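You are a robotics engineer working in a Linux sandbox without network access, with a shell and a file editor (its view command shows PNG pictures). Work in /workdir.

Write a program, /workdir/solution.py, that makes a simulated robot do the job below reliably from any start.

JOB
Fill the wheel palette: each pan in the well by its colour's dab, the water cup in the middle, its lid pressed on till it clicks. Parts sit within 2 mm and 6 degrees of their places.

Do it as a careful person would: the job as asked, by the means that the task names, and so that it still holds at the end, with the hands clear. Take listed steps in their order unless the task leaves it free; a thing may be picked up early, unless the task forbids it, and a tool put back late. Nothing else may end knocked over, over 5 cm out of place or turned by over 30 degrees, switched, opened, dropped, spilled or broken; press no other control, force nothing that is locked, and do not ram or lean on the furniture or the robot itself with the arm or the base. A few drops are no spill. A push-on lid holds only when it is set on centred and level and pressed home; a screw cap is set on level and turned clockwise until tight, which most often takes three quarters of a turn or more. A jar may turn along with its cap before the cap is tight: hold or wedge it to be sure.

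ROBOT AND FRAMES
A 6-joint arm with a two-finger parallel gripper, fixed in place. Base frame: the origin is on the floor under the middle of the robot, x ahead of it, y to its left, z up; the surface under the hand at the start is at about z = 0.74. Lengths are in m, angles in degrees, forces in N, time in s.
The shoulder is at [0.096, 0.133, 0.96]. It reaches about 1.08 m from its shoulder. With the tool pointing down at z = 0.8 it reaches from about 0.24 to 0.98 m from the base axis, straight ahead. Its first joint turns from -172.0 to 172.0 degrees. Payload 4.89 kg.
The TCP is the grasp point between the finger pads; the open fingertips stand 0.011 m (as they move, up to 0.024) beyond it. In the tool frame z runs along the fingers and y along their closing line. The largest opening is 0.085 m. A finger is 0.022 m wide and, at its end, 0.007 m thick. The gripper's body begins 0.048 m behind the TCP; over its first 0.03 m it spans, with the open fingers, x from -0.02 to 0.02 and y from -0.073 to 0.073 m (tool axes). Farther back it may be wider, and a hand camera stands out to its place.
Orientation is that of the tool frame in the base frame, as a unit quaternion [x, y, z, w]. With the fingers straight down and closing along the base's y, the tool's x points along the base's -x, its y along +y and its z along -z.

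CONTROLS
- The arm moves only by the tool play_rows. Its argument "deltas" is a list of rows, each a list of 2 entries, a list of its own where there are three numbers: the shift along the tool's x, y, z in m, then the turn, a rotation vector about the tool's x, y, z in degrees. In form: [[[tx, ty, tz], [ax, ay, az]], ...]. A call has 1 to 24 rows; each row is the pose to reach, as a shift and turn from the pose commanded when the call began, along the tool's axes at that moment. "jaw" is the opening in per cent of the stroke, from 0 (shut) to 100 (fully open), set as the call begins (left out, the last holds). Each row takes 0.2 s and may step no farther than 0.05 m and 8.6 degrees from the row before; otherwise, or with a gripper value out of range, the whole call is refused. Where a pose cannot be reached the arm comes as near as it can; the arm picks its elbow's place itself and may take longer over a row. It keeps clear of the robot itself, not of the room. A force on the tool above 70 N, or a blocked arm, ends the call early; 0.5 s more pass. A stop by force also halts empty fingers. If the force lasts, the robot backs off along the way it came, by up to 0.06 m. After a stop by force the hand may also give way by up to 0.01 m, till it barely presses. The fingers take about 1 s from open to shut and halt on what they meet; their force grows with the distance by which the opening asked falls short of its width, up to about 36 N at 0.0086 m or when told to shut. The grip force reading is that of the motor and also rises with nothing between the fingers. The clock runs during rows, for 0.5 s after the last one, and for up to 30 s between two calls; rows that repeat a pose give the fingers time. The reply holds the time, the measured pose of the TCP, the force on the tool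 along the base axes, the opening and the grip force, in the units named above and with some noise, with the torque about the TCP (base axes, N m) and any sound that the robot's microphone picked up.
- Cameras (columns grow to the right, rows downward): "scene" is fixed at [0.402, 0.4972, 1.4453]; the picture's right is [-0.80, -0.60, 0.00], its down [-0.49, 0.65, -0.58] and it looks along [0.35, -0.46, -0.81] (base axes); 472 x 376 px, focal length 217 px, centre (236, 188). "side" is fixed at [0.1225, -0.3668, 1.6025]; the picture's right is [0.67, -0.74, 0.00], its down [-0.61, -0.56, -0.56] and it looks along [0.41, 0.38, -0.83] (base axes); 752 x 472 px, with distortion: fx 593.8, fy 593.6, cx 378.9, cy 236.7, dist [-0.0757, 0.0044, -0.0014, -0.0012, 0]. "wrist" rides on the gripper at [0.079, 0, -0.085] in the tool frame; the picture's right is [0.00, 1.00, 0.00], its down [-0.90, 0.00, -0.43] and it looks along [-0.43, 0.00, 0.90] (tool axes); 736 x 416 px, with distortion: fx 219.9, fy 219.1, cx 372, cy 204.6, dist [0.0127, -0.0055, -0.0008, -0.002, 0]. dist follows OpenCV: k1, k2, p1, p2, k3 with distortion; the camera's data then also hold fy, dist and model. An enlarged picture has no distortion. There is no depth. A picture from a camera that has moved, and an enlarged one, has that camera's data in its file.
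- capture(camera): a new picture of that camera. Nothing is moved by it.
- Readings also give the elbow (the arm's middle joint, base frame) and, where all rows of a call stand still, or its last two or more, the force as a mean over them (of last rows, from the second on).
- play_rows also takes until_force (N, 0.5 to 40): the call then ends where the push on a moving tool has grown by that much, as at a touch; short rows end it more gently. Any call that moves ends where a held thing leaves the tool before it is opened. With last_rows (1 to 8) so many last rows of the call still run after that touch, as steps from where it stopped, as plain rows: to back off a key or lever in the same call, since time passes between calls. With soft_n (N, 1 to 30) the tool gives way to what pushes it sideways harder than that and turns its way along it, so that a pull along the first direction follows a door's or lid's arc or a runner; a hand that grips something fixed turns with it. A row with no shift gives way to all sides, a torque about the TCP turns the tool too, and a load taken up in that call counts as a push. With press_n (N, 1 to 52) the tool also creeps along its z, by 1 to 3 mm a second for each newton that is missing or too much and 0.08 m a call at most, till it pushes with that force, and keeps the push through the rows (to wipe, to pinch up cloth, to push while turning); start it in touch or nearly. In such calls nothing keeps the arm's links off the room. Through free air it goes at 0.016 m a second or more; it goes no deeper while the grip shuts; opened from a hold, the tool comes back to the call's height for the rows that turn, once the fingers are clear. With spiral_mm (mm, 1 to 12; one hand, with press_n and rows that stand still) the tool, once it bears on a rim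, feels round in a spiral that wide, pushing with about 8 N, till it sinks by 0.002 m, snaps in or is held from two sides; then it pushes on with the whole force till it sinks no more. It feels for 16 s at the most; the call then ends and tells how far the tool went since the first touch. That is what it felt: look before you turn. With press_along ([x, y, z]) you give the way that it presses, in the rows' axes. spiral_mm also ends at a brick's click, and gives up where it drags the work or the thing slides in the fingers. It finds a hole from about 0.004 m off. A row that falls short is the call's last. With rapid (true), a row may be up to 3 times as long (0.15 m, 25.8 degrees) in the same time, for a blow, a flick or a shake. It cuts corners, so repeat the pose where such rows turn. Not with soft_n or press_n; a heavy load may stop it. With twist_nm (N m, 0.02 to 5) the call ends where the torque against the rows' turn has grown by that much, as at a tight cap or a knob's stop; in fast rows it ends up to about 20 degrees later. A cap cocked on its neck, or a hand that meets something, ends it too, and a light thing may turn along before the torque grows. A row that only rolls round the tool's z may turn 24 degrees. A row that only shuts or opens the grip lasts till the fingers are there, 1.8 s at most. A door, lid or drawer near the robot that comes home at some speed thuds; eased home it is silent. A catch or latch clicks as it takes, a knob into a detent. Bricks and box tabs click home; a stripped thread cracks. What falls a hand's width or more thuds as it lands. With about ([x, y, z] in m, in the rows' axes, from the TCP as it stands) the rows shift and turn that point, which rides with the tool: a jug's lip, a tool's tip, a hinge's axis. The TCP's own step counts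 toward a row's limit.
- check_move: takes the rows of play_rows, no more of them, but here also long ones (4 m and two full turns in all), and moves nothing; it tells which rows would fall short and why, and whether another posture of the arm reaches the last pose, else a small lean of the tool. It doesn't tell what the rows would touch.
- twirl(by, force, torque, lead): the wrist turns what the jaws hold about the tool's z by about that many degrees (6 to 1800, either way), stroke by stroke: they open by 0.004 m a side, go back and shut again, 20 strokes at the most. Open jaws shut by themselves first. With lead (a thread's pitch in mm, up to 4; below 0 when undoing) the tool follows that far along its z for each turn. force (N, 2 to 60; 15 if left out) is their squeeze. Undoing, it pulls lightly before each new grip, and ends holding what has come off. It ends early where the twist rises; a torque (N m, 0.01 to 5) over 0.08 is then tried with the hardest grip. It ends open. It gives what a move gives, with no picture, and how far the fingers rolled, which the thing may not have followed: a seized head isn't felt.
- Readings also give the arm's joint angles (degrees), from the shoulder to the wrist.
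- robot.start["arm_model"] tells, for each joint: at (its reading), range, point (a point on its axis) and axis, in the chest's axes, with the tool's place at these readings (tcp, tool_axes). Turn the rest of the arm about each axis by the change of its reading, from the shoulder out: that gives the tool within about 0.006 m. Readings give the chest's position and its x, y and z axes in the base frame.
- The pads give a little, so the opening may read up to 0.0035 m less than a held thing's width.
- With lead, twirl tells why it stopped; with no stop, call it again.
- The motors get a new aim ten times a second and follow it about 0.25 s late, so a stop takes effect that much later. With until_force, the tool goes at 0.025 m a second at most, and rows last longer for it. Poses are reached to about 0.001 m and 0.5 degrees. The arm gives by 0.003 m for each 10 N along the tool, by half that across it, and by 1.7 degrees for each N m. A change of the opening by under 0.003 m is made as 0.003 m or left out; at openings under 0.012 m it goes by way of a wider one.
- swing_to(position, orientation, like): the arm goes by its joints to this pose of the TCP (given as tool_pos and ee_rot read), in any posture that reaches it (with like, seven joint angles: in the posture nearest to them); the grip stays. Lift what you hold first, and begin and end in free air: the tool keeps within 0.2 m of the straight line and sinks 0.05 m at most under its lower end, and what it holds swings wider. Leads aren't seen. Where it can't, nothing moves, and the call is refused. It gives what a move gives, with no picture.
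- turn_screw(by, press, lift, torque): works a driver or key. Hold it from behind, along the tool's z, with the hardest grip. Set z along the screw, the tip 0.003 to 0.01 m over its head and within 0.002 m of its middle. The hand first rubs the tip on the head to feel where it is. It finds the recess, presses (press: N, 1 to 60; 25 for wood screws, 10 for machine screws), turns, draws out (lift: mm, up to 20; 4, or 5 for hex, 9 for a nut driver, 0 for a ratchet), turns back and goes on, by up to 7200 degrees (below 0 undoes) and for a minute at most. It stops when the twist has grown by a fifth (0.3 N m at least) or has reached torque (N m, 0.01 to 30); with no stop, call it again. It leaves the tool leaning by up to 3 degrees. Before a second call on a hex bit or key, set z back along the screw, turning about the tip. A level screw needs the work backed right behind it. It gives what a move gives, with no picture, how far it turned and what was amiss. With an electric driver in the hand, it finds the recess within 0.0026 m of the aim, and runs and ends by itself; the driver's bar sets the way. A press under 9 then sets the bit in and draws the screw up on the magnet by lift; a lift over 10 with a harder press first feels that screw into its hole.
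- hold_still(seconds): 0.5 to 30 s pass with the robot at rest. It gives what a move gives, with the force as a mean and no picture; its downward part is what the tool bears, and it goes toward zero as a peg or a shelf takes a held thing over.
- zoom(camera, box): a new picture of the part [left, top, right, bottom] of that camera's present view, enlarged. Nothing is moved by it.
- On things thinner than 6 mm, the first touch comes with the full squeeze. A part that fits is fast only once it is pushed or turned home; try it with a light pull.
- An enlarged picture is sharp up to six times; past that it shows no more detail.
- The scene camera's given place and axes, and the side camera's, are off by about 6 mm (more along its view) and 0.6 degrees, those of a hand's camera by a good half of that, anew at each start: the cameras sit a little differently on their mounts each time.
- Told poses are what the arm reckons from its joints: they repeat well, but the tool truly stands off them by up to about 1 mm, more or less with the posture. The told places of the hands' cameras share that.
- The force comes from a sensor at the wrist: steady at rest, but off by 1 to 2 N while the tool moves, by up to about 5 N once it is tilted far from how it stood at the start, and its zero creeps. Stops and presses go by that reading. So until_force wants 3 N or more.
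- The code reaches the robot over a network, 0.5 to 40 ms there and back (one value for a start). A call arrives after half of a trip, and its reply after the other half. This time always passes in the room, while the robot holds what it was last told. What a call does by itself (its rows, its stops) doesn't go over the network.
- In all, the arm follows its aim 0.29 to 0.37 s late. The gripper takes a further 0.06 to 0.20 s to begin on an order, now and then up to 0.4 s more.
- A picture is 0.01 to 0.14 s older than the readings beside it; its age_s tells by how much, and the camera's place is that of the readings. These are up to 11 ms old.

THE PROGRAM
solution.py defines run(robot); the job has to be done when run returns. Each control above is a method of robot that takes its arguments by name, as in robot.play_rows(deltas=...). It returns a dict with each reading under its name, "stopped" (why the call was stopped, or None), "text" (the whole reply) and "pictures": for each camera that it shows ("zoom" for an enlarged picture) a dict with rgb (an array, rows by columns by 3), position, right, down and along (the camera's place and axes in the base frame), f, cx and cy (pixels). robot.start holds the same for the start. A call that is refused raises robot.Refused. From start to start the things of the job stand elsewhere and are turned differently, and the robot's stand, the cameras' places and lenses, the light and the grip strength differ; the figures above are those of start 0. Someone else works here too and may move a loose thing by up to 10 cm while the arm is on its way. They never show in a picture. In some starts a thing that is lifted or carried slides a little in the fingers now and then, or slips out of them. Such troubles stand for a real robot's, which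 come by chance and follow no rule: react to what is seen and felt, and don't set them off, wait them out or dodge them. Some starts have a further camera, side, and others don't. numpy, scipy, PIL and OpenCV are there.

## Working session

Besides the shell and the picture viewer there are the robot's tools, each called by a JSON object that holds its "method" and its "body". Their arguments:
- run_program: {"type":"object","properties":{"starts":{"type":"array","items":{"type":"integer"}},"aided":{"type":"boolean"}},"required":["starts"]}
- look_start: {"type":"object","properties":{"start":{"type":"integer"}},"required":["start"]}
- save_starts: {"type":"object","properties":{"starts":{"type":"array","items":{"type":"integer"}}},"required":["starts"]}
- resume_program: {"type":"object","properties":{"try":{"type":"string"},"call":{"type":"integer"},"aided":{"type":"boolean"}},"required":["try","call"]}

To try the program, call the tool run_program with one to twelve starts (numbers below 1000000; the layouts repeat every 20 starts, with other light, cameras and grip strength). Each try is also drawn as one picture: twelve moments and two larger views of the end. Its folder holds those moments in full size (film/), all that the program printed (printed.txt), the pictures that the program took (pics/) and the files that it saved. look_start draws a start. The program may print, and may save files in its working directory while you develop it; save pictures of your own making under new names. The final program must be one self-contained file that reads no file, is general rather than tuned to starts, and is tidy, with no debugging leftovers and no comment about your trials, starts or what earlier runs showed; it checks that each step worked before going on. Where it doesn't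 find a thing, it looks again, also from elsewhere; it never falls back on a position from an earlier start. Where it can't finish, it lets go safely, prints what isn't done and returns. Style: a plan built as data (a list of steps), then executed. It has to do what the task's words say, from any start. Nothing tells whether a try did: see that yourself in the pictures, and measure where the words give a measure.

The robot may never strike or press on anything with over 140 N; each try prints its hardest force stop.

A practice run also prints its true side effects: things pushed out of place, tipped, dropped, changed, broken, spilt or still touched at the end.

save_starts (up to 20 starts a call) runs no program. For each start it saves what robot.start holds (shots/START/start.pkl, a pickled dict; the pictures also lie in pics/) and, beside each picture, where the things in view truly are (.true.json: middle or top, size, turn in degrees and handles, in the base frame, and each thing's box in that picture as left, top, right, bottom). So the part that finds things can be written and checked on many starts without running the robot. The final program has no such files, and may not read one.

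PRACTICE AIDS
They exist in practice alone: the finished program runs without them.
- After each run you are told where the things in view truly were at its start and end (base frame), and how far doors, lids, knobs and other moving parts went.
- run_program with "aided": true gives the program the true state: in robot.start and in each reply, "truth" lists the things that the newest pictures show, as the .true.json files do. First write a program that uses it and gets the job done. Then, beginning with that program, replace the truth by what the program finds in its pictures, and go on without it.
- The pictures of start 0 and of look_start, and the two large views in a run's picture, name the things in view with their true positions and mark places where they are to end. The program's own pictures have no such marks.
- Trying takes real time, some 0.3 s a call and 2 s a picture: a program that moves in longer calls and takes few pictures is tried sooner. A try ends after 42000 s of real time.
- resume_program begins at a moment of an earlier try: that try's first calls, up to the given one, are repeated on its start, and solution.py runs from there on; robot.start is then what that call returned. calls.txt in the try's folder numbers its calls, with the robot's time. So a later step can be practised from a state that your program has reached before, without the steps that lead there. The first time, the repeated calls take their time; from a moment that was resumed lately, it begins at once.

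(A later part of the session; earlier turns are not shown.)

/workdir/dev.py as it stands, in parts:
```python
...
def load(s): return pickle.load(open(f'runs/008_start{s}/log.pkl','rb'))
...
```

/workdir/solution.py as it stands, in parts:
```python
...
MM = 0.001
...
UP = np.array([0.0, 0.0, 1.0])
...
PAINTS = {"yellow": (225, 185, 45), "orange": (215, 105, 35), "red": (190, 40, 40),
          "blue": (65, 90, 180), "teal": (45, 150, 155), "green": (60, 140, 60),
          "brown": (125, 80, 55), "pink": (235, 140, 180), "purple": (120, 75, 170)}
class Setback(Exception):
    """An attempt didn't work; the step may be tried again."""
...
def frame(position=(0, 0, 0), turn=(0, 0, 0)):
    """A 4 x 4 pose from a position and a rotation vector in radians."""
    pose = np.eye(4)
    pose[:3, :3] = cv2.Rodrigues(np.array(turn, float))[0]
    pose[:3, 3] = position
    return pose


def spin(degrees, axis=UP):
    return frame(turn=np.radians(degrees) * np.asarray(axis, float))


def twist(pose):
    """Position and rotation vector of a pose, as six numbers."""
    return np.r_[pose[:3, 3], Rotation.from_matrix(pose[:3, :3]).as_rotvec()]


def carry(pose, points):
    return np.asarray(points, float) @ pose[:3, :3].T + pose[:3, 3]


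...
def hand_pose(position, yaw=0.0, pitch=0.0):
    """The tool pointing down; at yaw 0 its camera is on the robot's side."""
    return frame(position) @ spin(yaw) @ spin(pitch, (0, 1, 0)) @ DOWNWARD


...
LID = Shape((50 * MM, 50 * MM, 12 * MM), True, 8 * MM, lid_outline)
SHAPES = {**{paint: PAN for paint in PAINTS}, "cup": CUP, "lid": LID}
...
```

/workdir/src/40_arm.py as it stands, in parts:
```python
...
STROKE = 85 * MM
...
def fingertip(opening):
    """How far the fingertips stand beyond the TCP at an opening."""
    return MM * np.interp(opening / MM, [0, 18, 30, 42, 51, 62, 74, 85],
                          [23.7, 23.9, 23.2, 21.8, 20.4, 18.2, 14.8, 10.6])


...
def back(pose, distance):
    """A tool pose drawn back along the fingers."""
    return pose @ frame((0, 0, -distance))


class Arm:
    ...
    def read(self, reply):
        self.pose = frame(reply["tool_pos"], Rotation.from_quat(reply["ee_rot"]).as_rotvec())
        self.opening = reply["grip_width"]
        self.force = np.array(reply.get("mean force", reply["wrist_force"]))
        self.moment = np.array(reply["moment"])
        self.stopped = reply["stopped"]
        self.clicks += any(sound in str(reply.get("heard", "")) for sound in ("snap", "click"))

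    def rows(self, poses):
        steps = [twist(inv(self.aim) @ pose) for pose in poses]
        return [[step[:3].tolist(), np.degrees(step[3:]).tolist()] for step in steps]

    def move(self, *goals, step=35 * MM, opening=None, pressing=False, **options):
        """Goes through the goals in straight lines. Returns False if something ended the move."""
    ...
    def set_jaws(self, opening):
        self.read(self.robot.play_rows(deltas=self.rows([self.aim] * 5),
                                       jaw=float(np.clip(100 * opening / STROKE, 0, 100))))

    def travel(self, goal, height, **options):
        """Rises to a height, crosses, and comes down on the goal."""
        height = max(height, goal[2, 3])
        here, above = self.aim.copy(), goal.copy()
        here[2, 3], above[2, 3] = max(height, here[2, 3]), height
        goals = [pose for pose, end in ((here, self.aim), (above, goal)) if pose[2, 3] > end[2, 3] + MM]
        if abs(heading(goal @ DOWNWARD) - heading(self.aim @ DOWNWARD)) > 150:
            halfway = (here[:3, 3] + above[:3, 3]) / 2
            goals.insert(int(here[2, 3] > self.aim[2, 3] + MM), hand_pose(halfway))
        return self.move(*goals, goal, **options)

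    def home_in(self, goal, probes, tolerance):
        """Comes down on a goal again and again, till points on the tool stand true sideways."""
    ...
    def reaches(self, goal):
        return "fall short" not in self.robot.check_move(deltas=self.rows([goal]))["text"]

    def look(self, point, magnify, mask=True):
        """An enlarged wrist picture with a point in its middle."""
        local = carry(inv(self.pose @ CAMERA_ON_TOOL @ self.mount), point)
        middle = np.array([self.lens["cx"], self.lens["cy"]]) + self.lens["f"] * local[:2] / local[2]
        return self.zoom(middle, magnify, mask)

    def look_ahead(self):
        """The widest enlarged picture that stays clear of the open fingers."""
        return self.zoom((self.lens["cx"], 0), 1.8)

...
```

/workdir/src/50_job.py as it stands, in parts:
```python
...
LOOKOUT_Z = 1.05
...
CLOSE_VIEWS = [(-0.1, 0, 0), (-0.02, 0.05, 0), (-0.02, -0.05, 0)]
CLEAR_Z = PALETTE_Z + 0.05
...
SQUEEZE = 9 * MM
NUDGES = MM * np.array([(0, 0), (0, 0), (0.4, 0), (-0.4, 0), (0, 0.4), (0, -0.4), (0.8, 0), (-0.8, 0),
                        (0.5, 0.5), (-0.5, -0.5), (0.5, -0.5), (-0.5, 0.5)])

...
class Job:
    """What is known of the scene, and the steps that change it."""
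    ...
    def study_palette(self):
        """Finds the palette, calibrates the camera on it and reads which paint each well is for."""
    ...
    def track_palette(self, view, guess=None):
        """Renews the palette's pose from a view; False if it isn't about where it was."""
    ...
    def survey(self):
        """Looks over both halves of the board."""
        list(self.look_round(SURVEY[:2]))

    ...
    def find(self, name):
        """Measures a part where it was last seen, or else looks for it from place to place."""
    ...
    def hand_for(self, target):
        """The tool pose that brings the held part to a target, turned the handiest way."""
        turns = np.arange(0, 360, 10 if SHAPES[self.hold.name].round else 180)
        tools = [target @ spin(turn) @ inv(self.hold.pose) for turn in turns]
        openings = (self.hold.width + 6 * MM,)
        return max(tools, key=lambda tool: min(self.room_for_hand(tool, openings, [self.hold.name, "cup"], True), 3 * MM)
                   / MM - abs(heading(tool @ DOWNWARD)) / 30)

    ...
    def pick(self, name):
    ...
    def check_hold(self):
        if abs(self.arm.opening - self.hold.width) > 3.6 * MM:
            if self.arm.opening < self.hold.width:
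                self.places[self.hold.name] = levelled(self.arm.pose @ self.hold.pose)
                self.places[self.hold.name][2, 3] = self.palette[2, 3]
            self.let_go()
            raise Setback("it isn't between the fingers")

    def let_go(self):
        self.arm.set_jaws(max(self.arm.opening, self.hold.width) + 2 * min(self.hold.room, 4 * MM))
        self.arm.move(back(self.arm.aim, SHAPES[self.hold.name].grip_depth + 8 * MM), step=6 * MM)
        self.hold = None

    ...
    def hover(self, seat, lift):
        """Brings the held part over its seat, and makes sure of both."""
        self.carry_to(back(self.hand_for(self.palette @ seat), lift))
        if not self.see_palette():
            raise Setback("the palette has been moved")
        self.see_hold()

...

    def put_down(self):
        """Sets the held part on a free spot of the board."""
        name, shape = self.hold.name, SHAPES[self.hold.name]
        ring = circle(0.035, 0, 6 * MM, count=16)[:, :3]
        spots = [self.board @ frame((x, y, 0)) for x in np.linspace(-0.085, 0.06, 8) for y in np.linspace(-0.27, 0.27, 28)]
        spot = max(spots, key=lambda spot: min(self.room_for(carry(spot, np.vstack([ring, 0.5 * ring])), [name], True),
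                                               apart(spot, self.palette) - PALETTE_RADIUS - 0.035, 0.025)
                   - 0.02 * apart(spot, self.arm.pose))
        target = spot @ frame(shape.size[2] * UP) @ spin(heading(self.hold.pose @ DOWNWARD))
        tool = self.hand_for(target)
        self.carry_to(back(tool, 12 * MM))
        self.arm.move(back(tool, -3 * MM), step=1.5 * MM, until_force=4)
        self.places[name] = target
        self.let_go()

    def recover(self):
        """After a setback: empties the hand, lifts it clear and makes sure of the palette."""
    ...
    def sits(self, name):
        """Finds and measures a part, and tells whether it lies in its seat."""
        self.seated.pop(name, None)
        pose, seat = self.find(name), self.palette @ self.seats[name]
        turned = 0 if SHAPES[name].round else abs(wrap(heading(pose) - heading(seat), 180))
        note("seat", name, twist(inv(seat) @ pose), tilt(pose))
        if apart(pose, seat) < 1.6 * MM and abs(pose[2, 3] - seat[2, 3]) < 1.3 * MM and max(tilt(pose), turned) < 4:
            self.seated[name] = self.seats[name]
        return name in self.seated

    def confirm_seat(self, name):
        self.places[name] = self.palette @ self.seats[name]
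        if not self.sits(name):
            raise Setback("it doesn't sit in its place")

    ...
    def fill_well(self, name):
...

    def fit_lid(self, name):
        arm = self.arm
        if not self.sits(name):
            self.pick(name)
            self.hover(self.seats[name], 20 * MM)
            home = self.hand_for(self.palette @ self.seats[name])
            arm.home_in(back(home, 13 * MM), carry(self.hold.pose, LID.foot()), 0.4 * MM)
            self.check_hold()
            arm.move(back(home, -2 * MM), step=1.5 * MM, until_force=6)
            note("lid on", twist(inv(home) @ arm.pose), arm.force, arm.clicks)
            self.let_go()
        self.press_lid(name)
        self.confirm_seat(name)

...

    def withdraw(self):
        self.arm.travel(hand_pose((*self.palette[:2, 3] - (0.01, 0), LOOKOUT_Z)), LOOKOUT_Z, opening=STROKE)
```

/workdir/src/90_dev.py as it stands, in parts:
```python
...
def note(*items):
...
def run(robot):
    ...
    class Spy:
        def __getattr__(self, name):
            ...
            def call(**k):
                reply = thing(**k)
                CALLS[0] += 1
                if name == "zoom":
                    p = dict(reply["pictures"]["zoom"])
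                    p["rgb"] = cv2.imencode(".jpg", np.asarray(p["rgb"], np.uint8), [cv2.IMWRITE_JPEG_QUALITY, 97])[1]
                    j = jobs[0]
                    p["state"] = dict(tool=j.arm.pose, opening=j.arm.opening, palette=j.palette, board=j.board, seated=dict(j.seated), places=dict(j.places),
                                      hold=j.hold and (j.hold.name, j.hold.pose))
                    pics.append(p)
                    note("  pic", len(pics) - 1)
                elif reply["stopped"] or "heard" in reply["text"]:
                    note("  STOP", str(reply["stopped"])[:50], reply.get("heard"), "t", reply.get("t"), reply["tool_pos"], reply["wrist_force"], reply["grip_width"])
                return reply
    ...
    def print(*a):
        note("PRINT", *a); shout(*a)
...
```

```bash
cd /workdir; python - <<'EOF'
J='src/50_job.py'
s=open(J).read()
def sub(a,b):
    global s
    assert s.count(a)==1,a; s=s.replace(a,b)
a=s.index('    def fit_lid'); b=s.index('    def withdraw')
s=s[:a]+'''    def fit_lid(self, name):
        self.seats[name][:2, 3] = self.seated["cup"][:2, 3]
        if not self.sits(name):
            self.pick(name)
            self.hover(self.seats[name], 20 * MM)
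            self.lower_onto_cup(self.seats[name])
            self.let_go()
        self.press_lid(self.seats[name])
        self.confirm_seat(name)

'''+s[b:]
sub('''    def put_down(self):''','''    def lower_onto_cup(self, seat):
        """Hooks the held lid's edge over the cup and swings it level; failing that, feels round for the fit."""
        arm = self.arm
        home = self.hand_for(self.palette @ seat)
        skirt = frame(carry(self.hold.pose, -LID.size[2] * UP))

        def poised(ahead, above, lean):
            return home @ frame((ahead * MM, 0, -above * MM)) @ skirt @ spin(-lean, (0, 1, 0)) @ inv(skirt)

        arm.home_in(poised(*HOOKING[0]), skirt[None, :3, 3], 0.3 * MM)
        self.check_hold()
        for stage in HOOKING[1:]:
            arm.move(poised(*stage), step=0.7 * MM, until_force=4)
        note("hook", twist(inv(home) @ arm.pose), arm.force)
        if arm.pose[2, 3] - home[2, 3] > 4.5 * MM:
            arm.move(back(arm.aim, 4 * MM), poised(0, 12, 0), step=2 * MM)
            arm.feel_round(6, 3 * MM)
            note("spiral", twist(inv(home) @ arm.pose), arm.force)
            if arm.pose[2, 3] - home[2, 3] > 3.5 * MM:
                arm.move(back(arm.aim, 10 * MM), step=MM)
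                raise Setback("it won't go over the cup")
            arm.move(poised(0, 3, 0), step=MM, until_force=6)

    def press_lid(self, seat):
        """Pushes on the lid's middle with shut fingers, harder and harder, till it clicks home."""
        arm = self.arm
        home = hand_pose(carry(self.palette @ seat, fingertip(0) * UP))
        arm.travel(back(home, 22 * MM), CLEAR_Z + 0.02)
        arm.set_jaws(0)
        self.track_palette(arm.look(self.palette[:3, 3], 1.5))
        home = hand_pose(carry(self.palette @ seat, fingertip(0) * UP))
        arm.home_in(back(home, 14 * MM), np.zeros((1, 3)), 0.6 * MM)
        free, clicks = arm.force, arm.clicks
        arm.move(back(home, -2 * MM), step=2 * MM, until_force=4)
        for _ in range(16):
            push, height = arm.force[2] - free[2], arm.pose[2, 3] - home[2, 3]
            note("press", twist(inv(home) @ arm.pose), arm.force - free, arm.clicks)
            if push > (52 if height < 2.8 * MM else 8) or (push > 18 and arm.clicks > clicks):
                break
            arm.move(back(arm.aim, -1.8 * MM), step=MM, pressing=True)
        arm.move(back(home, 25 * MM), step=8 * MM)

    def put_down(self):''')
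sub('''            self.seated[name] = self.seats[name]
''','''            self.seated[name] = self.seats[name].copy()
            self.seated[name][:2, 3] = carry(inv(self.palette), pose[:3, 3])[:2]
''')
sub('''NUDGES = MM * np.array([(0, 0), (0, 0), (0.4, 0), (-0.4, 0), (0, 0.4), (0, -0.4), (0.8, 0), (-0.8, 0),
                        (0.5, 0.5), (-0.5, -0.5), (0.5, -0.5), (-0.5, 0.5)])''',
'''NUDGES = MM * np.array([(0, 0), (0, 0), (0.6, 0), (-0.6, 0), (0, 0.5), (0, -0.5)])
HOOKING = [(2.2, 13, 5), (2.2, 9.5, 5), (-0.5, 9.5, 5), (-0.5, 7, 0), (0, 2.5, 0)]''')
open(J,'w').write(s)
s=open('src/40_arm.py').read()
sub('''    def travel(self''','''    def feel_round(self, push, radius):
        """Bears down on a rim and spirals till the tool sinks."""
        self.read(self.robot.play_rows(deltas=self.rows([self.aim] * 4), press_n=push, spiral_mm=radius / MM))
        self.aim = self.pose

    def travel(self''')
open('src/40_arm.py','w').write(s)
s=open('src/90_dev.py').read()
sub('''                    pics.append(p)
''','''                    p["truth"] = reply.get("truth")
                    pics.append(p)
''')
open('src/90_dev.py','w').write(s)
EOF
python - <<'EOF'
import json
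print(json.load(open('/workdir/shots/3/pics/000_wrist.true.json'))) if 0 else None
import glob
f=glob.glob('/workdir/shots/3/**/*wrist*.true.json',recursive=True)[0]; d=json.load(open(f)); print(str(d)[:500])
EOF
cat > exp/drop.py <<'EOF'


def experiment(robot):
    import random
    job = Job(robot); arm = job.arm
    job.study_palette(); job.survey()
    rnd = random.Random(float(job.palette[0, 3]))
    for name in list(PAINTS)[:3]:
        try: job.fill_well(name)
        except Setback: job.recover()
    for name in list(SHAPES)[3:]:
        try:
            job.find(name); job.pick(name)
        except Setback as e:
            note("skip", name, e); job.recover(); continue
        side = rnd.choice((1, -1))
        on = rnd.random() < 0.55
        x, y = (rnd.uniform(-.06, .04), rnd.uniform(-.07, .07)) if on else (rnd.uniform(-.1, .04), side * rnd.uniform(.1, .22))
        pitch = rnd.uniform(60, 85)
        tool = hand_pose(job.palette[:3, 3] + (x, y, rnd.uniform(.055, .075)), rnd.choice((90, -90)), pitch)
        if carry(tool, (0.079, 0, 0))[2] < tool[2, 3]: note("CAMERA DOWN"); break
        tool = tool @ spin(rnd.choice((0, 0, 20, -20)))
        high = tool.copy(); high[2, 3] = 0.9
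        if not arm.reaches(high): note("unreachable")
        arm.travel(tool, 0.9)
        note("DROP", name, twist(arm.pose), arm.stopped)
        arm.set_jaws(STROKE); job.hold = None
        arm.travel(hand_pose((*job.board[:2, 3] + (-0.02, y), LOOKOUT_Z)), LOOKOUT_Z)
        arm.look_ahead()
        r = robot.capture(camera="scene")
        for t in r["truth"]:
            if t["name"].split()[0] == name or t["name"].endswith(name):
                c = np.array(t.get("middle", t.get("centre")))
                note("LIES", name, {k: v for k, v in t.items() if k not in ("name", "box")})
                above = hand_pose((c[0] + rnd.uniform(-.006, .006), c[1] + rnd.uniform(-.006, .006), CLEAR_Z + 0.03))
                if c[2] > 0.7:
                    for shift in CLOSE_VIEWS:
                        arm.travel(above @ frame(shift), CLEAR_Z + 0.02, opening=STROKE)
                        arm.look(c, 2.4)
                    note("VIEWS", name, c)
EOF
cat src/*.py exp/drop.py > solution.py; python - <<'EOF'
import sys; sys.path.insert(0,'/workdir')
from solution import *
print(carry(hand_pose((0,0,0),90,60),[(0.079,0,0),(0,0,-0.1)]))
EOF
```

```text
{'time_s': 0.0, 'things': [{'name': 'red watercolour pan', 'centre': [0.566, 0.122, 0.754], 'size': [0.031, 0.02, 0.012], 'yaw': -127.0, 'tilt': 0, 'foot_top_z': [0.748, 0.76], 'box': [243, 237, 263, 253]}, {'name': 'orange watercolour pan', 'centre': [0.531, -0.27, 0.754], 'size': [0.031, 0.02, 0.012], 'yaw': -42.0, 'tilt': 0, 'foot_top_z': [0.748, 0.76], 'box': [42, 221, 62, 239]}, {'name': 'yellow watercolour pan', 'centre': [0.648, 0.271, 0.754], 'size': [0.031, 0.02, 0.012], 'yaw': -4.0, 't
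[[-2.41867743e-18 -3.95000000e-02  6.84160069e-02]
 [ 5.30287619e-18  8.66025404e-02  5.00000000e-02]]
```

```bash
cd /workdir; sed -i 's/rnd.uniform(60, 85)/rnd.uniform(62, 78)/; s/rnd.uniform(.055, .075)/rnd.uniform(.067, .085)/' exp/drop.py; cat src/*.py exp/drop.py > solution.py
```

```text
(no output)
```

{"method": "run_program", "body": {"starts": [2,3,5,6,7,8], "aided": true}}

```text
start 2: the program ran to its end; ended at 460 s after 338 calls; force stops 5, the hardest at 399 N; side effects: pressed on craft bench with the arm or base; picture: runs/018_start2/film.png
truly, at the start (base frame, m): red watercolour pan middle [0.564, 0.135, 0.754], turned 115.0 degrees; orange watercolour pan middle [0.534, -0.254, 0.754], turned 177.0 degrees; yellow watercolour pan middle [0.661, 0.252, 0.754], turned 22.0 degrees; green watercolour pan middle [0.513, -0.066, 0.751], turned 177.0 degrees; teal watercolour pan middle [0.653, 0.2, 0.754], turned -6.0 degrees; blue watercolour pan middle [0.587, 0.297, 0.751], turned 41.0 degrees; purple watercolour pan middle [0.601, -0.218, 0.754], turned 33.0 degrees; pink watercolour pan middle [0.574, 0.219, 0.754], turned 18.0 degrees; brown watercolour pan middle [0.727, 0.11, 0.754], turned -22.0 degrees; water cup middle [0.674, -0.184, 0.768], turned -90.0 degrees; cup lid middle [0.685, -0.264, 0.754], turned -132.0 degrees; painting cloth middle [0.661, 0.457, 0.76], its own corners [[0.643, 0.454, 0.741], [0.602, 0.376, 0.747], [0.706, 0.427, 0.741], [0.755, 0.563, 0.758]], 29% lying open; wheel palette middle [0.639, -0.024, 0.754], turned -90.0 degrees
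truly, at the end (base frame, m): red watercolour pan middle [0.84, -0.306, 0.766], turned 139.0 degrees; orange watercolour pan middle [0.899, -0.388, 0.754], turned -125.0 degrees; yellow watercolour pan middle [0.926, -0.09, 0.754], turned 0.0 degrees; green watercolour pan middle [0.754, -0.126, 0.746], turned -10.0 degrees; teal watercolour pan middle [0.896, 0.051, 0.754], turned -61.0 degrees; blue watercolour pan middle [0.837, -0.272, 0.764], turned 40.0 degrees; purple watercolour pan middle [0.671, -0.309, 0.746], turned -129.0 degrees; pink watercolour pan middle [0.805, 0.108, 0.752], turned -1.0 degrees; brown watercolour pan middle [0.926, -0.026, 0.754], turned -21.0 degrees; water cup middle [0.857, -0.407, 0.768], turned 45.0 degrees; cup lid middle [0.918, -0.438, 0.754], turned -151.0 degrees
Traceback (most recent call last):
  File "solution.py", line 1148, in experiment
    job.find(name); job.pick(name)
    ~~~~~~~~^^^^^^
  File "solution.py", line 765, in find
    raise Setback("it isn't in sight")
<run_path>.Setback: it isn't in sight

During handling of the above exception, another exception occurred:

Traceback (most recent call last):
  File "solution.py", line 1120, in run
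    globals().get("experiment", plain_run)(Spy())
    ~~~~~~~~~~~~~~~~~~~~~~~~~~~~~~~~~~~~~~^^^^^^^
  File "solution.py", line 1150, in experiment
    note("skip", name, e); job.recover(); continue
                           ~~~~~~~~~~~^^
  File "solution.py", line 978, in recover
    self.refind_palette()
    ~~~~~~~~~~~~~~~~~~~^^
  File "solution.py", line 692, in refind_palette
    raise Setback("the palette isn't in sight")
<run_path>.Setback: the palette isn't in sight

start 3: the program ran to its end; ended at 401 s after 328 calls; force stops 8, the hardest at 217 N; side effects: pressed on craft bench with the arm or base; picture: runs/018_start3/film.png
truly, at the start (base frame, m): red watercolour pan middle [0.566, 0.122, 0.754], turned -127.0 degrees; orange watercolour pan middle [0.531, -0.27, 0.754], turned -42.0 degrees; yellow watercolour pan middle [0.648, 0.271, 0.754], turned -4.0 degrees; green watercolour pan middle [0.583, -0.161, 0.754], turned 171.0 degrees; teal watercolour pan middle [0.718, 0.176, 0.754], turned -44.0 degrees; blue watercolour pan middle [0.562, 0.263, 0.754], turned -67.0 degrees; purple watercolour pan middle [0.577, -0.244, 0.754], turned -104.0 degrees; pink watercolour pan middle [0.533, 0.179, 0.754], turned -23.0 degrees; brown watercolour pan middle [0.637, 0.139, 0.754], turned -58.0 degrees; water cup middle [0.752, -0.223, 0.768], turned 130.0 degrees; cup lid middle [0.734, -0.347, 0.751], turned 96.0 degrees; painting cloth middle [0.661, 0.457, 0.76], its own corners [[0.643, 0.454, 0.741], [0.602, 0.376, 0.747], [0.706, 0.427, 0.741], [0.756, 0.563, 0.758]], 29% lying open
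truly, at the end (base frame, m): red watercolour pan middle [0.811, -0.101, 0.764], turned -142.0 degrees; orange watercolour pan middle [0.848, -0.138, 0.768], turned -178.0 degrees; yellow watercolour pan middle [0.809, -0.18, 0.767], turned -42.0 degrees; green watercolour pan middle [0.717, -0.185, 0.776], turned -120.0 degrees; teal watercolour pan middle [0.677, -0.192, 0.754], turned 126.0 degrees; blue watercolour pan middle [0.646, -0.019, 0.754], turned -32.0 degrees; purple watercolour pan middle [0.773, -0.111, 0.77], turned 112.0 degrees; pink watercolour pan middle [0.78, -0.212, 0.774], turned 15.0 degrees; brown watercolour pan middle [0.844, -0.244, 0.754], turned 78.0 degrees; water cup middle [0.181, -0.358, 0.02], turned -93.0 degrees; cup lid middle [0.801, -0.412, 0.746], turned 22.0 degrees; wheel palette middle [0.762, -0.139, 0.76], turned -52.0 degrees; palette leaflet middle [0.954, -0.11, 0.873], turned -90.0 degrees; palette project board middle [0.737, -0.071, 0.744], turned -90.0 degrees
Traceback (most recent call last):
  File "solution.py", line 1148, in experiment
    job.find(name); job.pick(name)
                    ~~~~~~~~^^^^^^
  File "solution.py", line 826, in pick
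    raise Setback("it has been moved")
<run_path>.Setback: it has been moved

During handling of the above exception, another exception occurred:

Traceback (most recent call last):
  File "solution.py", line 1120, in run
    globals().get("experiment", plain_run)(Spy())
    ~~~~~~~~~~~~~~~~~~~~~~~~~~~~~~~~~~~~~~^^^^^^^
  File "solution.py", line 1150, in experiment
    note("skip", name, e); job.recover(); continue
                           ~~~~~~~~~~~^^
  File "solution.py", line 978, in recover
    self.refind_palette()
    ~~~~~~~~~~~~~~~~~~~^^
  File "solution.py", line 692, in refind_palette
    raise Setback("the palette isn't in sight")
<run_path>.Setback: the palette isn't in sight

start 5: the program ran to its end; ended at 452 s after 380 calls; force stops 17, the hardest at 473 N; side effects: paint wheel tipped; picture: runs/018_start5/film.png
truly, at the start (base frame, m): red watercolour pan middle [0.674, 0.071, 0.754], turned -6.0 degrees; orange watercolour pan middle [0.704, -0.339, 0.754], turned -5.0 degrees; yellow watercolour pan middle [0.812, 0.213, 0.754], turned -175.0 degrees; green watercolour pan middle [0.674, -0.219, 0.754], turned 9.0 degrees; teal watercolour pan middle [0.822, 0.118, 0.754], turned -132.0 degrees; blue watercolour pan middle [0.648, 0.206, 0.754], turned 146.0 degrees; purple watercolour pan middle [0.674, -0.279, 0.754], turned -5.0 degrees; pink watercolour pan middle [0.697, 0.144, 0.754], turned -152.0 degrees; brown watercolour pan middle [0.813, 0.065, 0.754], turned -144.0 degrees; water cup middle [0.728, -0.259, 0.768], turned 6.0 degrees; cup lid middle [0.796, -0.374, 0.754], turned 154.0 degrees; wheel palette middle [0.739, -0.074, 0.754], turned -90.0 degrees; palette project board middle [0.744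, -0.074, 0.744], turned -90.0 degrees
truly, at the end (base frame, m): red watercolour pan middle [0.86, -0.293, 0.76], turned 145.0 degrees; orange watercolour pan middle [0.825, -0.385, 0.754], turned -119.0 degrees; yellow watercolour pan middle [0.876, -0.401, 0.754], turned 126.0 degrees; green watercolour pan middle [0.814, -0.129, 0.754], turned 41.0 degrees; teal watercolour pan middle [0.902, 0.006, 0.754], turned -144.0 degrees; blue watercolour pan middle [0.838, -0.153, 0.754], turned 35.0 degrees; purple watercolour pan middle [0.742, -0.036, 0.754], turned 37.0 degrees; pink watercolour pan middle [0.756, -0.331, 0.754], turned 70.0 degrees; brown watercolour pan middle [0.836, 0.05, 0.754], turned 129.0 degrees; water cup middle [0.762, -0.669, 0.762], turned 103.0 degrees; cup lid middle [0.873, -0.508, 0.754], turned 130.0 degrees; wheel palette middle [0.953, -0.304, 0.812], turned -86.0 degrees; palette project board middle [0.84, -0.22, 0.744], turned -90.0 degrees; palette leaflet middle [1.069, -0.182, 0.881], turned -90.0 degrees
Traceback (most recent call last):
  File "solution.py", line 1148, in experiment
    job.find(name); job.pick(name)
    ~~~~~~~~^^^^^^
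  File "solution.py", line 765, in find
    raise Setback("it isn't in sight")
<run_path>.Setback: it isn't in sight

During handling of the above exception, another exception occurred:

Traceback (most recent call last):
  File "solution.py", line 1120, in run
    globals().get("experiment", plain_run)(Spy())
    ~~~~~~~~~~~~~~~~~~~~~~~~~~~~~~~~~~~~~~^^^^^^^
  File "solution.py", line 1150, in experiment
    note("skip", name, e); job.recover(); continue
                           ~~~~~~~~~~~^^
  File "solution.py", line 978, in recover
    self.refind_palette()
    ~~~~~~~~~~~~~~~~~~~^^
  File "solution.py", line 692, in refind_palette
    raise Setback("the palette isn't in sight")
<run_path>.Setback: the palette isn't in sight

start 6: the program ran to its end; ended at 386 s after 305 calls; force stops 3, the hardest at 215 N; side effects: paint lid is still touched; pressed on craft bench with the arm or base; picture: runs/018_start6/film.png
truly, at the start (base frame, m): red watercolour pan middle [0.595, 0.261, 0.746], turned 154.0 degrees; orange watercolour pan middle [0.711, -0.196, 0.746], turned 174.0 degrees; yellow watercolour pan middle [0.744, 0.391, 0.754], turned 2.0 degrees; green watercolour pan middle [0.645, -0.075, 0.754], turned 130.0 degrees; teal watercolour pan middle [0.753, 0.343, 0.754], turned -154.0 degrees; blue watercolour pan middle [0.61, 0.335, 0.75], turned -48.0 degrees; purple watercolour pan middle [0.711, -0.137, 0.754], turned 108.0 degrees; pink watercolour pan middle [0.674, 0.331, 0.754], turned 2.0 degrees; brown watercolour pan middle [0.744, 0.271, 0.754], turned -1.0 degrees; water cup middle [0.804, -0.031, 0.768], turned -176.0 degrees; cup lid middle [0.855, -0.181, 0.751], turned -97.0 degrees; wheel palette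 middle [0.739, 0.126, 0.754], turned -90.0 degrees; palette project board middle [0.744, 0.126, 0.744], turned -90.0 degrees
truly, at the end (base frame, m): red watercolour pan middle [0.852, 0.125, 0.762], turned -174.0 degrees; orange watercolour pan middle [0.841, 0.084, 0.762], turned 146.0 degrees; yellow watercolour pan middle [0.694, 0.389, 0.754], turned 14.0 degrees; green watercolour pan middle [0.788, 0.115, 0.771], turned 95.0 degrees; teal watercolour pan middle [0.768, 0.081, 0.766], turned -121.0 degrees; blue watercolour pan middle [0.526, 0.21, 0.746], turned -157.0 degrees; purple watercolour pan middle [0.688, 0.216, 0.754], turned -83.0 degrees; pink watercolour pan middle [0.87, 0.216, 0.754], turned -17.0 degrees; brown watercolour pan middle [0.782, 0.047, 0.775], turned 92.0 degrees; water cup middle [0.861, 0.018, 0.77], turned -1.0 degrees; cup lid middle [0.751, -0.049, 0.754], turned -30.0 degrees; wheel palette middle [0.79, 0.119, 0.754], turned -84.0 degrees; palette project board middle [0.806, 0.124, 0.744], turned -82.0 degrees; palette leaflet middle [1.014, 0.23, 0.873], turned -83.0 degrees

start 7: the program ran to its end; ended at 436 s after 328 calls; force stops 3, the hardest at 213 N; side effects: pressed on craft bench with the arm or base; picture: runs/018_start7/film.png
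truly, at the start (base frame, m): red watercolour pan middle [0.575, 0.198, 0.754], turned -2.0 degrees; orange watercolour pan middle [0.545, -0.28, 0.754], turned 86.0 degrees; yellow watercolour pan middle [0.699, 0.341, 0.752], turned 64.0 degrees; green watercolour pan middle [0.574, -0.119, 0.754], turned 9.0 degrees; teal watercolour pan middle [0.661, 0.242, 0.754], turned 93.0 degrees; blue watercolour pan middle [0.623, 0.312, 0.754], turned -17.0 degrees; purple watercolour pan middle [0.542, -0.177, 0.754], turned 30.0 degrees; pink watercolour pan middle [0.574, 0.231, 0.754], turned 2.0 degrees; brown watercolour pan middle [0.752, 0.19, 0.754], turned -105.0 degrees; water cup middle [0.701, -0.125, 0.768], turned 9.0 degrees; cup lid middle [0.677, -0.272, 0.754], turned 63.0 degrees; painting cloth middle [0.661, 0.507, 0.76], its own corners [[0.643, 0.504, 0.741], [0.602, 0.426, 0.747], [0.706, 0.477, 0.741], [0.756, 0.613, 0.758]], 29% lying open
truly, at the end (base frame, m): red watercolour pan middle [0.794, 0.006, 0.762], turned -1.0 degrees; orange watercolour pan middle [0.779, -0.034, 0.762], turned -41.0 degrees; yellow watercolour pan middle [0.757, 0.383, 0.746], turned 43.0 degrees; green watercolour pan middle [0.715, 0.01, 0.77], turned -136.0 degrees; teal watercolour pan middle [0.65, -0.191, 0.754], turned 104.0 degrees; blue watercolour pan middle [0.749, 0.004, 0.769], turned 172.0 degrees; purple watercolour pan middle [0.602, -0.192, 0.75], turned 30.0 degrees; pink watercolour pan middle [0.762, 0.134, 0.754], turned -94.0 degrees; brown watercolour pan middle [0.843, 0.173, 0.754], turned -118.0 degrees; water cup middle [0.753, 0.037, 0.782], turned -6.0 degrees; cup lid middle [0.714, 0.238, 0.754], turned -35.0 degrees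; wheel palette middle [0.732, 0.007, 0.754], turned -91.0 degrees; palette project board middle [0.737, 0.007, 0.744], turned -90.0 degrees; palette leaflet middle [0.954, -0.015, 0.873], turned -90.0 degrees; painting cloth middle [0.661, 0.507, 0.76], its own corners [[0.643, 0.504, 0.741], [0.602, 0.426, 0.747], [0.706, 0.477, 0.741], [0.756, 0.613, 0.758]], 29% lying open

start 8: the program ran to its end; ended at 445 s after 330 calls; force stops 0; side effects: none; picture: runs/018_start8/film.png
truly, at the start (base frame, m): red watercolour pan middle [0.635, 0.282, 0.754], turned 117.0 degrees; orange watercolour pan middle [0.661, -0.157, 0.754], turned 176.0 degrees; yellow watercolour pan middle [0.721, 0.441, 0.752], turned 108.0 degrees; green watercolour pan middle [0.674, -0.019, 0.754], turned 9.0 degrees; teal watercolour pan middle [0.793, 0.32, 0.754], turned 136.0 degrees; blue watercolour pan middle [0.611, 0.369, 0.751], turned 16.0 degrees; purple watercolour pan middle [0.674, -0.079, 0.754], turned -5.0 degrees; pink watercolour pan middle [0.674, 0.331, 0.754], turned 2.0 degrees; brown watercolour pan middle [0.744, 0.271, 0.754], turned -1.0 degrees; water cup middle [0.742, -0.054, 0.768], turned 45.0 degrees; cup lid middle [0.748, -0.177, 0.754], turned 38.0 degrees
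truly, at the end (base frame, m):
```

```bash
cd /workdir; grep -hE "^(LIES|skip|unreach|CAMERA)" runs/018*/notes.txt | sed "s/'size': \[[^]]*\], //; s/'//g" | cut -c1-120
```

```text
LIES blue {centre: [0.74, -0.131, 0.785], yaw: 75.0, tilt: 36, foot_top_z: [0.774, 0.796]}  #133
skip teal it isnt in sight  #166
unreachable  #197
LIES green {centre: [0.754, -0.126, 0.746], yaw: -10.0, tilt: 0, foot_top_z: [0.74, 0.752]}  #201
skip brown it isnt in sight  #234
skip pink it isnt in sight  #263
LIES purple {centre: [0.671, -0.309, 0.746], yaw: -129.0, tilt: 0, foot_top_z: [0.74, 0.752]}  #284
skip cup it isnt in sight  #317
LIES blue {centre: [0.562, 0.025, 0.77], yaw: 3.0, tilt: 90, foot_top_z: [0.76, 0.78]}  #126
LIES teal {centre: [0.611, -0.124, 0.762], yaw: 73.0, tilt: 40, foot_top_z: [0.747, 0.776]}  #152
LIES green {centre: [0.611, -0.027, 0.766], yaw: -160.0, tilt: 0, foot_top_z: [0.76, 0.772]}  #177
LIES brown {centre: [0.73, -0.151, 0.758], yaw: 40.0, tilt: 90, foot_top_z: [0.748, 0.768]}  #202
LIES pink {centre: [0.611, -0.081, 0.766], yaw: 90.0, tilt: 0, foot_top_z: [0.76, 0.772]}  #227
unreachable  #248
LIES purple {centre: [0.649, -0.018, 0.764], yaw: 54.0, tilt: 9, foot_top_z: [0.756, 0.773]}  #254
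unreachable  #275
LIES cup {centre: [0.181, -0.358, 0.02], yaw: -93.0, tilt: 0, foot_top_z: [0.0, 0.04]}  #279
LIES cup {centre: [0.735, -0.348, 0.751], yaw: 95.0, tilt: 12, foot_top_z: [0.74, 0.763]}  #279
skip lid it has been moved  #303
unreachable  #123
LIES blue {centre: [0.779, -0.039, 0.766], yaw: -3.0, tilt: 180, foot_top_z: [0.76, 0.772]}  #128
skip teal it isnt in sight  #161
LIES green {centre: [0.788, -0.091, 0.77], yaw: 0.0, tilt: 90, foot_top_z: [0.76, 0.78]}  #195
LIES brown {centre: [0.827, 0.089, 0.754], yaw: 146.0, tilt: 0, foot_top_z: [0.748, 0.76]}  #228
LIES pink {centre: [0.755, -0.332, 0.754], yaw: 70.0, tilt: 0, foot_top_z: [0.748, 0.76]}  #253
LIES purple {centre: [0.742, -0.036, 0.754], yaw: 37.0, tilt: 0, foot_top_z: [0.748, 0.76]}  #278
LIES cup {centre: [0.762, -0.669, 0.762], yaw: 103.0, tilt: 90, foot_top_z: [0.735, 0.789]}  #303
LIES cup {centre: [0.873, -0.508, 0.754], yaw: 130.0, tilt: 0, foot_top_z: [0.748, 0.76]}  #309
skip lid it isnt in sight  #356
LIES blue {centre: [0.526, 0.21, 0.746], yaw: -157.0, tilt: 180, foot_top_z: [0.74, 0.752]}  #109
LIES teal {centre: [0.724, 0.088, 0.766], yaw: -134.0, tilt: 0, foot_top_z: [0.76, 0.772]}  #134
LIES green {centre: [0.739, 0.12, 0.771], yaw: 120.0, tilt: 90, foot_top_z: [0.756, 0.787]}  #160
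LIES brown {centre: [0.727, 0.054, 0.775], yaw: 106.0, tilt: 90, foot_top_z: [0.76, 0.791]}  #185
LIES pink {centre: [0.828, 0.213, 0.754], yaw: -29.0, tilt: 0, foot_top_z: [0.748, 0.76]}  #210
LIES purple {centre: [0.652, 0.227, 0.754], yaw: -90.0, tilt: 180, foot_top_z: [0.748, 0.76]}  #235
LIES cup {centre: [0.742, -0.002, 0.77], yaw: 4.0, tilt: 90, foot_top_z: [0.748, 0.793]}  #260
LIES cup {centre: [0.855, -0.181, 0.751], yaw: -97.0, tilt: 13, foot_top_z: [0.738, 0.765]}  #266
unreachable  #287
LIES lid {centre: [0.678, -0.047, 0.757], yaw: -17.0, tilt: 172, foot_top_z: [0.747, 0.767]}  #291
LIES blue {centre: [0.668, 0.015, 0.77], yaw: 167.0, tilt: 90, foot_top_z: [0.76, 0.78]}  #127
unreachable  #148
LIES teal {centre: [0.569, -0.176, 0.754], yaw: 106.0, tilt: 0, foot_top_z: [0.748, 0.76]}  #153
LIES green {centre: [0.715, 0.01, 0.77], yaw: -136.0, tilt: 125, foot_top_z: [0.756, 0.784]}  #185
skip brown it isnt in sight  #218
LIES pink {centre: [0.762, 0.134, 0.754], yaw: -94.0, tilt: 180, foot_top_z: [0.748, 0.76]}  #241
skip purple it isnt between the fingers  #262
LIES cup {centre: [0.753, 0.037, 0.782], yaw: -6.0, tilt: 90, foot_top_z: [0.756, 0.807]}  #285
LIES cup {centre: [0.748, -0.29, 0.754], yaw: 57.0, tilt: 0, foot_top_z: [0.748, 0.76]}  #291
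LIES lid {centre: [0.714, 0.238, 0.754], yaw: -35.0, tilt: 0, foot_top_z: [0.748, 0.76]}  #316
LIES blue {centre: [0.661, 0.284, 0.754], yaw: 26.0, tilt: 180, foot_top_z: [0.748, 0.76]}  #157
LIES teal {centre: [0.785, 0.018, 0.754], yaw: -16.0, tilt: 0, foot_top_z: [0.748, 0.76]}  #182
LIES green {centre: [0.736, 0.007, 0.754], yaw: 99.0, tilt: 180, foot_top_z: [0.748, 0.76]}  #208
LIES brown {centre: [0.738, 0.111, 0.769], yaw: 134.0, tilt: 96, foot_top_z: [0.756, 0.782]}  #233
LIES pink {centre: [0.779, 0.155, 0.766], yaw: -166.0, tilt: 180, foot_top_z: [0.76, 0.772]}  #259
```

```bash
cd /workdir; for s in 2 3 5 6 7 8; do echo == $s; grep -E "^(DROP|unreach)|passed its|blocked" runs/018_start$s/notes.txt | head -7 | cut -c1-175; done; tail -4 runs/018_start8/notes.txt | cut -c1-200
```

```text
== 2
DROP blue [672.60 14.90 828.00 95.63 -67.00 45.70] None  #130
  STOP stopped in row 1: the force on the tool passed its None t 174.100 [0.6267, -0.0006, 0.7731] [47.2, -59.1, 18.4] 0.051  #131
  STOP stopped in row 1: the force on the tool passed its None t 174.600 [0.6314, -0.0051, 0.774] [20.6, -4.9, -6.1] 0.056  #132
  STOP stopped in row 1: the force on the tool passed its None t 178.100 [0.7115, -0.168, 0.8601] [17.9, -31.8, -9.0] 0.021  #134
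  STOP stopped in row 1: the arm was blocked (forearm on  None t 181.600 [0.8938, -0.2556, 0.8918] [-9.7, -21.9, 16.8] 0.044  #136
  STOP stopped in row 2: the force on the tool passed its None t 183.800 [0.9315, -0.3022, 0.9182] [-11.1, -28.0, -8.1] 0.068  #138
  STOP stopped in row 1: the force on the tool passed its None t 184.800 [0.9353, -0.3195, 0.9257] [11.7, -10.9, -11.7] 0.068  #140
== 3
DROP blue [593.50 43.80 836.60 81.71 -81.57 60.17] None  #123
DROP teal [605.60 -72.90 829.30 83.12 -83.12 59.16] None  #149
  STOP stopped in row 1: the force on the tool passed its None t 197.500 [0.6084, -0.0923, 0.801] [31.6, -57.3, 11.5] 0.030  #150
DROP green [646.90 -88.20 835.40 -88.02 -88.02 -55.01] None  #174
DROP brown [661.20 -214.40 834.80 -86.33 -86.19 -56.58] None  #199
DROP pink [611.40 -41.10 835.50 86.31 -86.89 56.08] None  #224
unreachable  #248
== 5
unreachable  #123
DROP blue [739.70 -52.60 899.50 90.51 -69.50 46.66] None  #125
  STOP stopped in row 1: the force on the tool passed its thud t 161.500 [0.6971, -0.0856, 0.7875] [38.4, -56.6, 17.0] 0.037  #126
  STOP stopped in row 1: the force on the tool passed its None t 162.200 [0.7036, -0.0852, 0.7955] [29.6, -8.5, -8.5] 0.034  #127
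  STOP stopped in row 4: the force on the tool passed its None t 163.600 [0.7167, -0.0994, 0.8262] [51.4, -36.1, -2.8] 0.044  #129
  STOP stopped in row 2: the force on the tool passed its None t 164.400 [0.7188, -0.1095, 0.8279] [43.8, -32.2, 22.3] 0.050  #131
  STOP stopped in row 2: the arm was blocked (arm near th None t 165.300 [0.7181, -0.1164, 0.8226] [15.9, -31.7, -8.8] 0.071  #133
== 6
DROP blue [652.30 240.30 842.60 -80.83 -81.26 -61.05] None  #106
DROP teal [748.30 123.90 838.00 73.48 -105.51 66.19] None  #131
DROP green [760.80 67.30 839.70 -99.40 -69.41 -43.56] None  #156
DROP brown [725.10 71.80 833.30 79.90 -80.18 61.74] None  #182
DROP pink [755.50 289.10 845.00 81.19 -80.62 60.86] None  #207
DROP purple [651.10 232.20 832.30 -78.66 -78.51 -62.87] None  #232
DROP cup [744.30 -2.90 834.20 -85.76 -86.05 -56.79] None  #257
== 7
DROP blue [642.80 46.00 828.40 91.87 -64.54 47.40] None  #123
unreachable  #148
DROP teal [542.40 -127.00 900.80 64.60 -98.60 73.95] None  #150
  STOP stopped in row 1: the force on the tool passed its thud t 205.400 [0.5637, -0.14, 0.8547] [40.5, -28.7, 13.5] 0.051  #151
  STOP stopped in row 2: the force on the tool passed its None t 207.200 [0.5625, -0.1616, 0.8708] [46.8, -38.0, -39.8] 0.044  #152
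  STOP stopped in row 2: the force on the tool passed its None t 208.800 [0.657, -0.196, 0.8632] [22.1, -37.1, 31.8] 0.044  #154
DROP green [675.10 -19.30 833.80 -85.97 -86.41 -56.54] None  #182
== 8
DROP blue [640.20 282.10 843.40 -68.89 -98.27 -72.32] None  #154
DROP teal [752.90 -39.90 842.80 -83.33 -83.48 -58.92] None  #179
DROP green [724.00 -29.90 843.80 -88.39 -61.92 -49.09] None  #205
DROP brown [718.00 149.60 837.40 70.42 -100.39 70.57] None  #230
DROP pink [766.50 137.30 831.80 -96.37 -67.78 -45.00] None  #255
DROP purple [641.50 4.20 845.10 -70.42 -100.39 -70.57] None  #281
DROP cup [682.20 126.60 836.90 86.86 -87.01 56.30] None  #300
confirm [-0.45 0.04 -0.00 -0.00 0.00 0.00] 0.833  #313
held 0.051 [0.19 0.36 0.39 0.34 -0.23 0.00]  #316
DROP lid [690.70 129.40 832.30 68.61 -97.64 72.78] None  #319
  pic 114  #322
```

View /workdir/runs/018_start2/film.png

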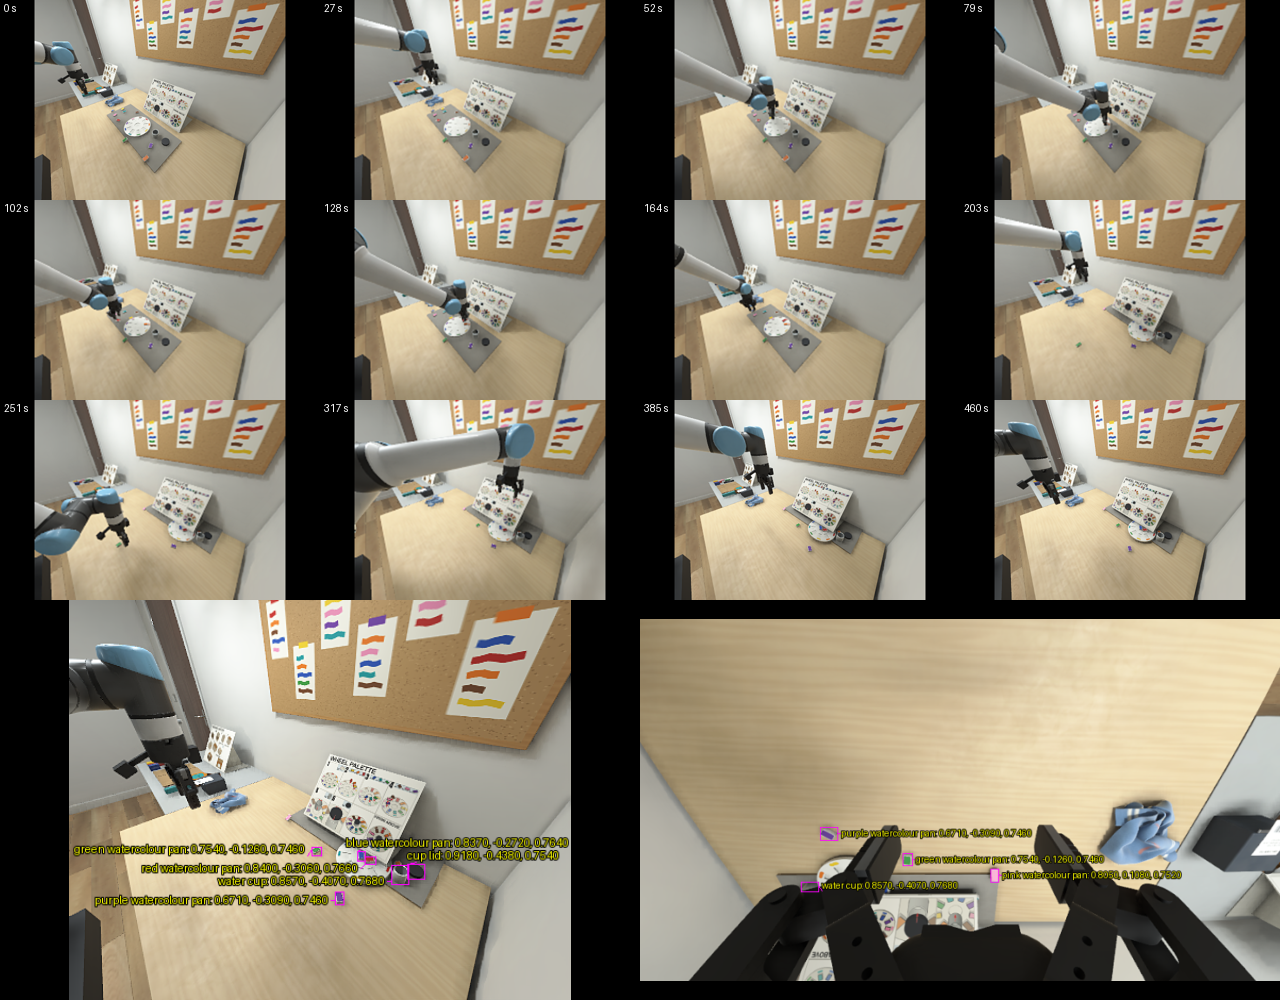

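```bash
cd /workdir; cat > kin.py <<'EOF'
from dev import *
np.set_printoptions(precision=3,suppress=True,linewidth=170)
def model(s):
    S=pickle.load(open(f'shots/{s}/start.pkl','rb')); return S
def fk(S,q,all=False):
    M=S['arm_model']; T=frame(S['chest position']); pts=[]
    for j,a in zip(M['joints'],q):
        p=np.array(j['point']); pts.append(carry(T,p))
        T=T@frame(p)@spin(a-j['at'],j['axis'])@frame(-p)
    tool=np.eye(4); tool[:3,3]=M['tcp']; tool[:3,:3]=np.array(M['tool_axes']).T
    return (T@tool,np.array(pts)) if all else T@tool
if __name__=='__main__':
    S=model(2); print(S['arm_model']); print([k for k in S], S['joint angles'])
EOF
python kin.py | cut -c1-1500; grep "blocked" runs/018*/notes.txt | cut -c1-120 | head -5
```

```text
{'at': [22.18, 2.3, 0.0, 109.31, 111.52, 89.9, 22.14], 'range': [[-170.0, 170.0], [-95.0, 112.0], [0.0, 0.0], [2.0, 164.0], [-66.0, 273.0], [-170.0, 170.0], [-175.0, 175.0]], 'point': [[0.06, 0.0, 0.0], [0.0079, 0.1278, 0.0], [0.0079, 0.1278, 0.0], [0.0731, 0.0129, 0.4247], [0.4106, 0.1505, 0.2803], [0.3627, 0.2681, 0.2803], [0.4551, 0.3059, 0.1802]], 'axis': [[0.0, 0.0, 1.0], [-0.3775, 0.926, 0.0], [0.0, 0.0, 0.0], [-0.3775, 0.926, 0.0], [0.3775, -0.926, 0.0], [-0.926, -0.3775, 0.0015], [-0.002, 0.001, -1.0]], 'slides': [False, False, False, False, False, False, False], 'tcp': [0.4548, 0.3061, 0.0382], 'tool_axes': [[-1.0, -0.0007, 0.002], [-0.0007, 1.0, 0.001], [-0.002, 0.001, -1.0]]}
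['stopped', 'text', 't', 'tool_pos', 'ee_rot', 'wrist_force', 'moment', 'grip_width', 'finger_force', 'joint angles', 'elbow', 'chest position', 'chest axes', 'pictures', 'arm_model'] [22.2, 2.3, 0.0, 109.3, 111.5, 89.9, 22.1]
runs/018_start2/notes.txt:  STOP stopped in row 1: the arm was blocked (forearm on  None t 181.600 [0.8938, -0.2556, 0.8
runs/018_start3/notes.txt:  STOP stopped in row 2: the arm was blocked (arm near th None t 379.000 [0.6274, -0.1495, 0.8
runs/018_start3/notes.txt:  STOP stopped in row 1: the arm was blocked (arm near th None t 382.900 [0.7209, -0.2926, 0.9
runs/018_start5/notes.txt:  STOP stopped in row 2: the arm was blocked (arm near th None t 165.300 [0.7181, -0.1164, 0.8
runs/018_start5/notes.txt:  STOP stopped in row 2: the arm was blocked (arm near th None t 173.900 [0.8085, -0.2334, 0.7
```

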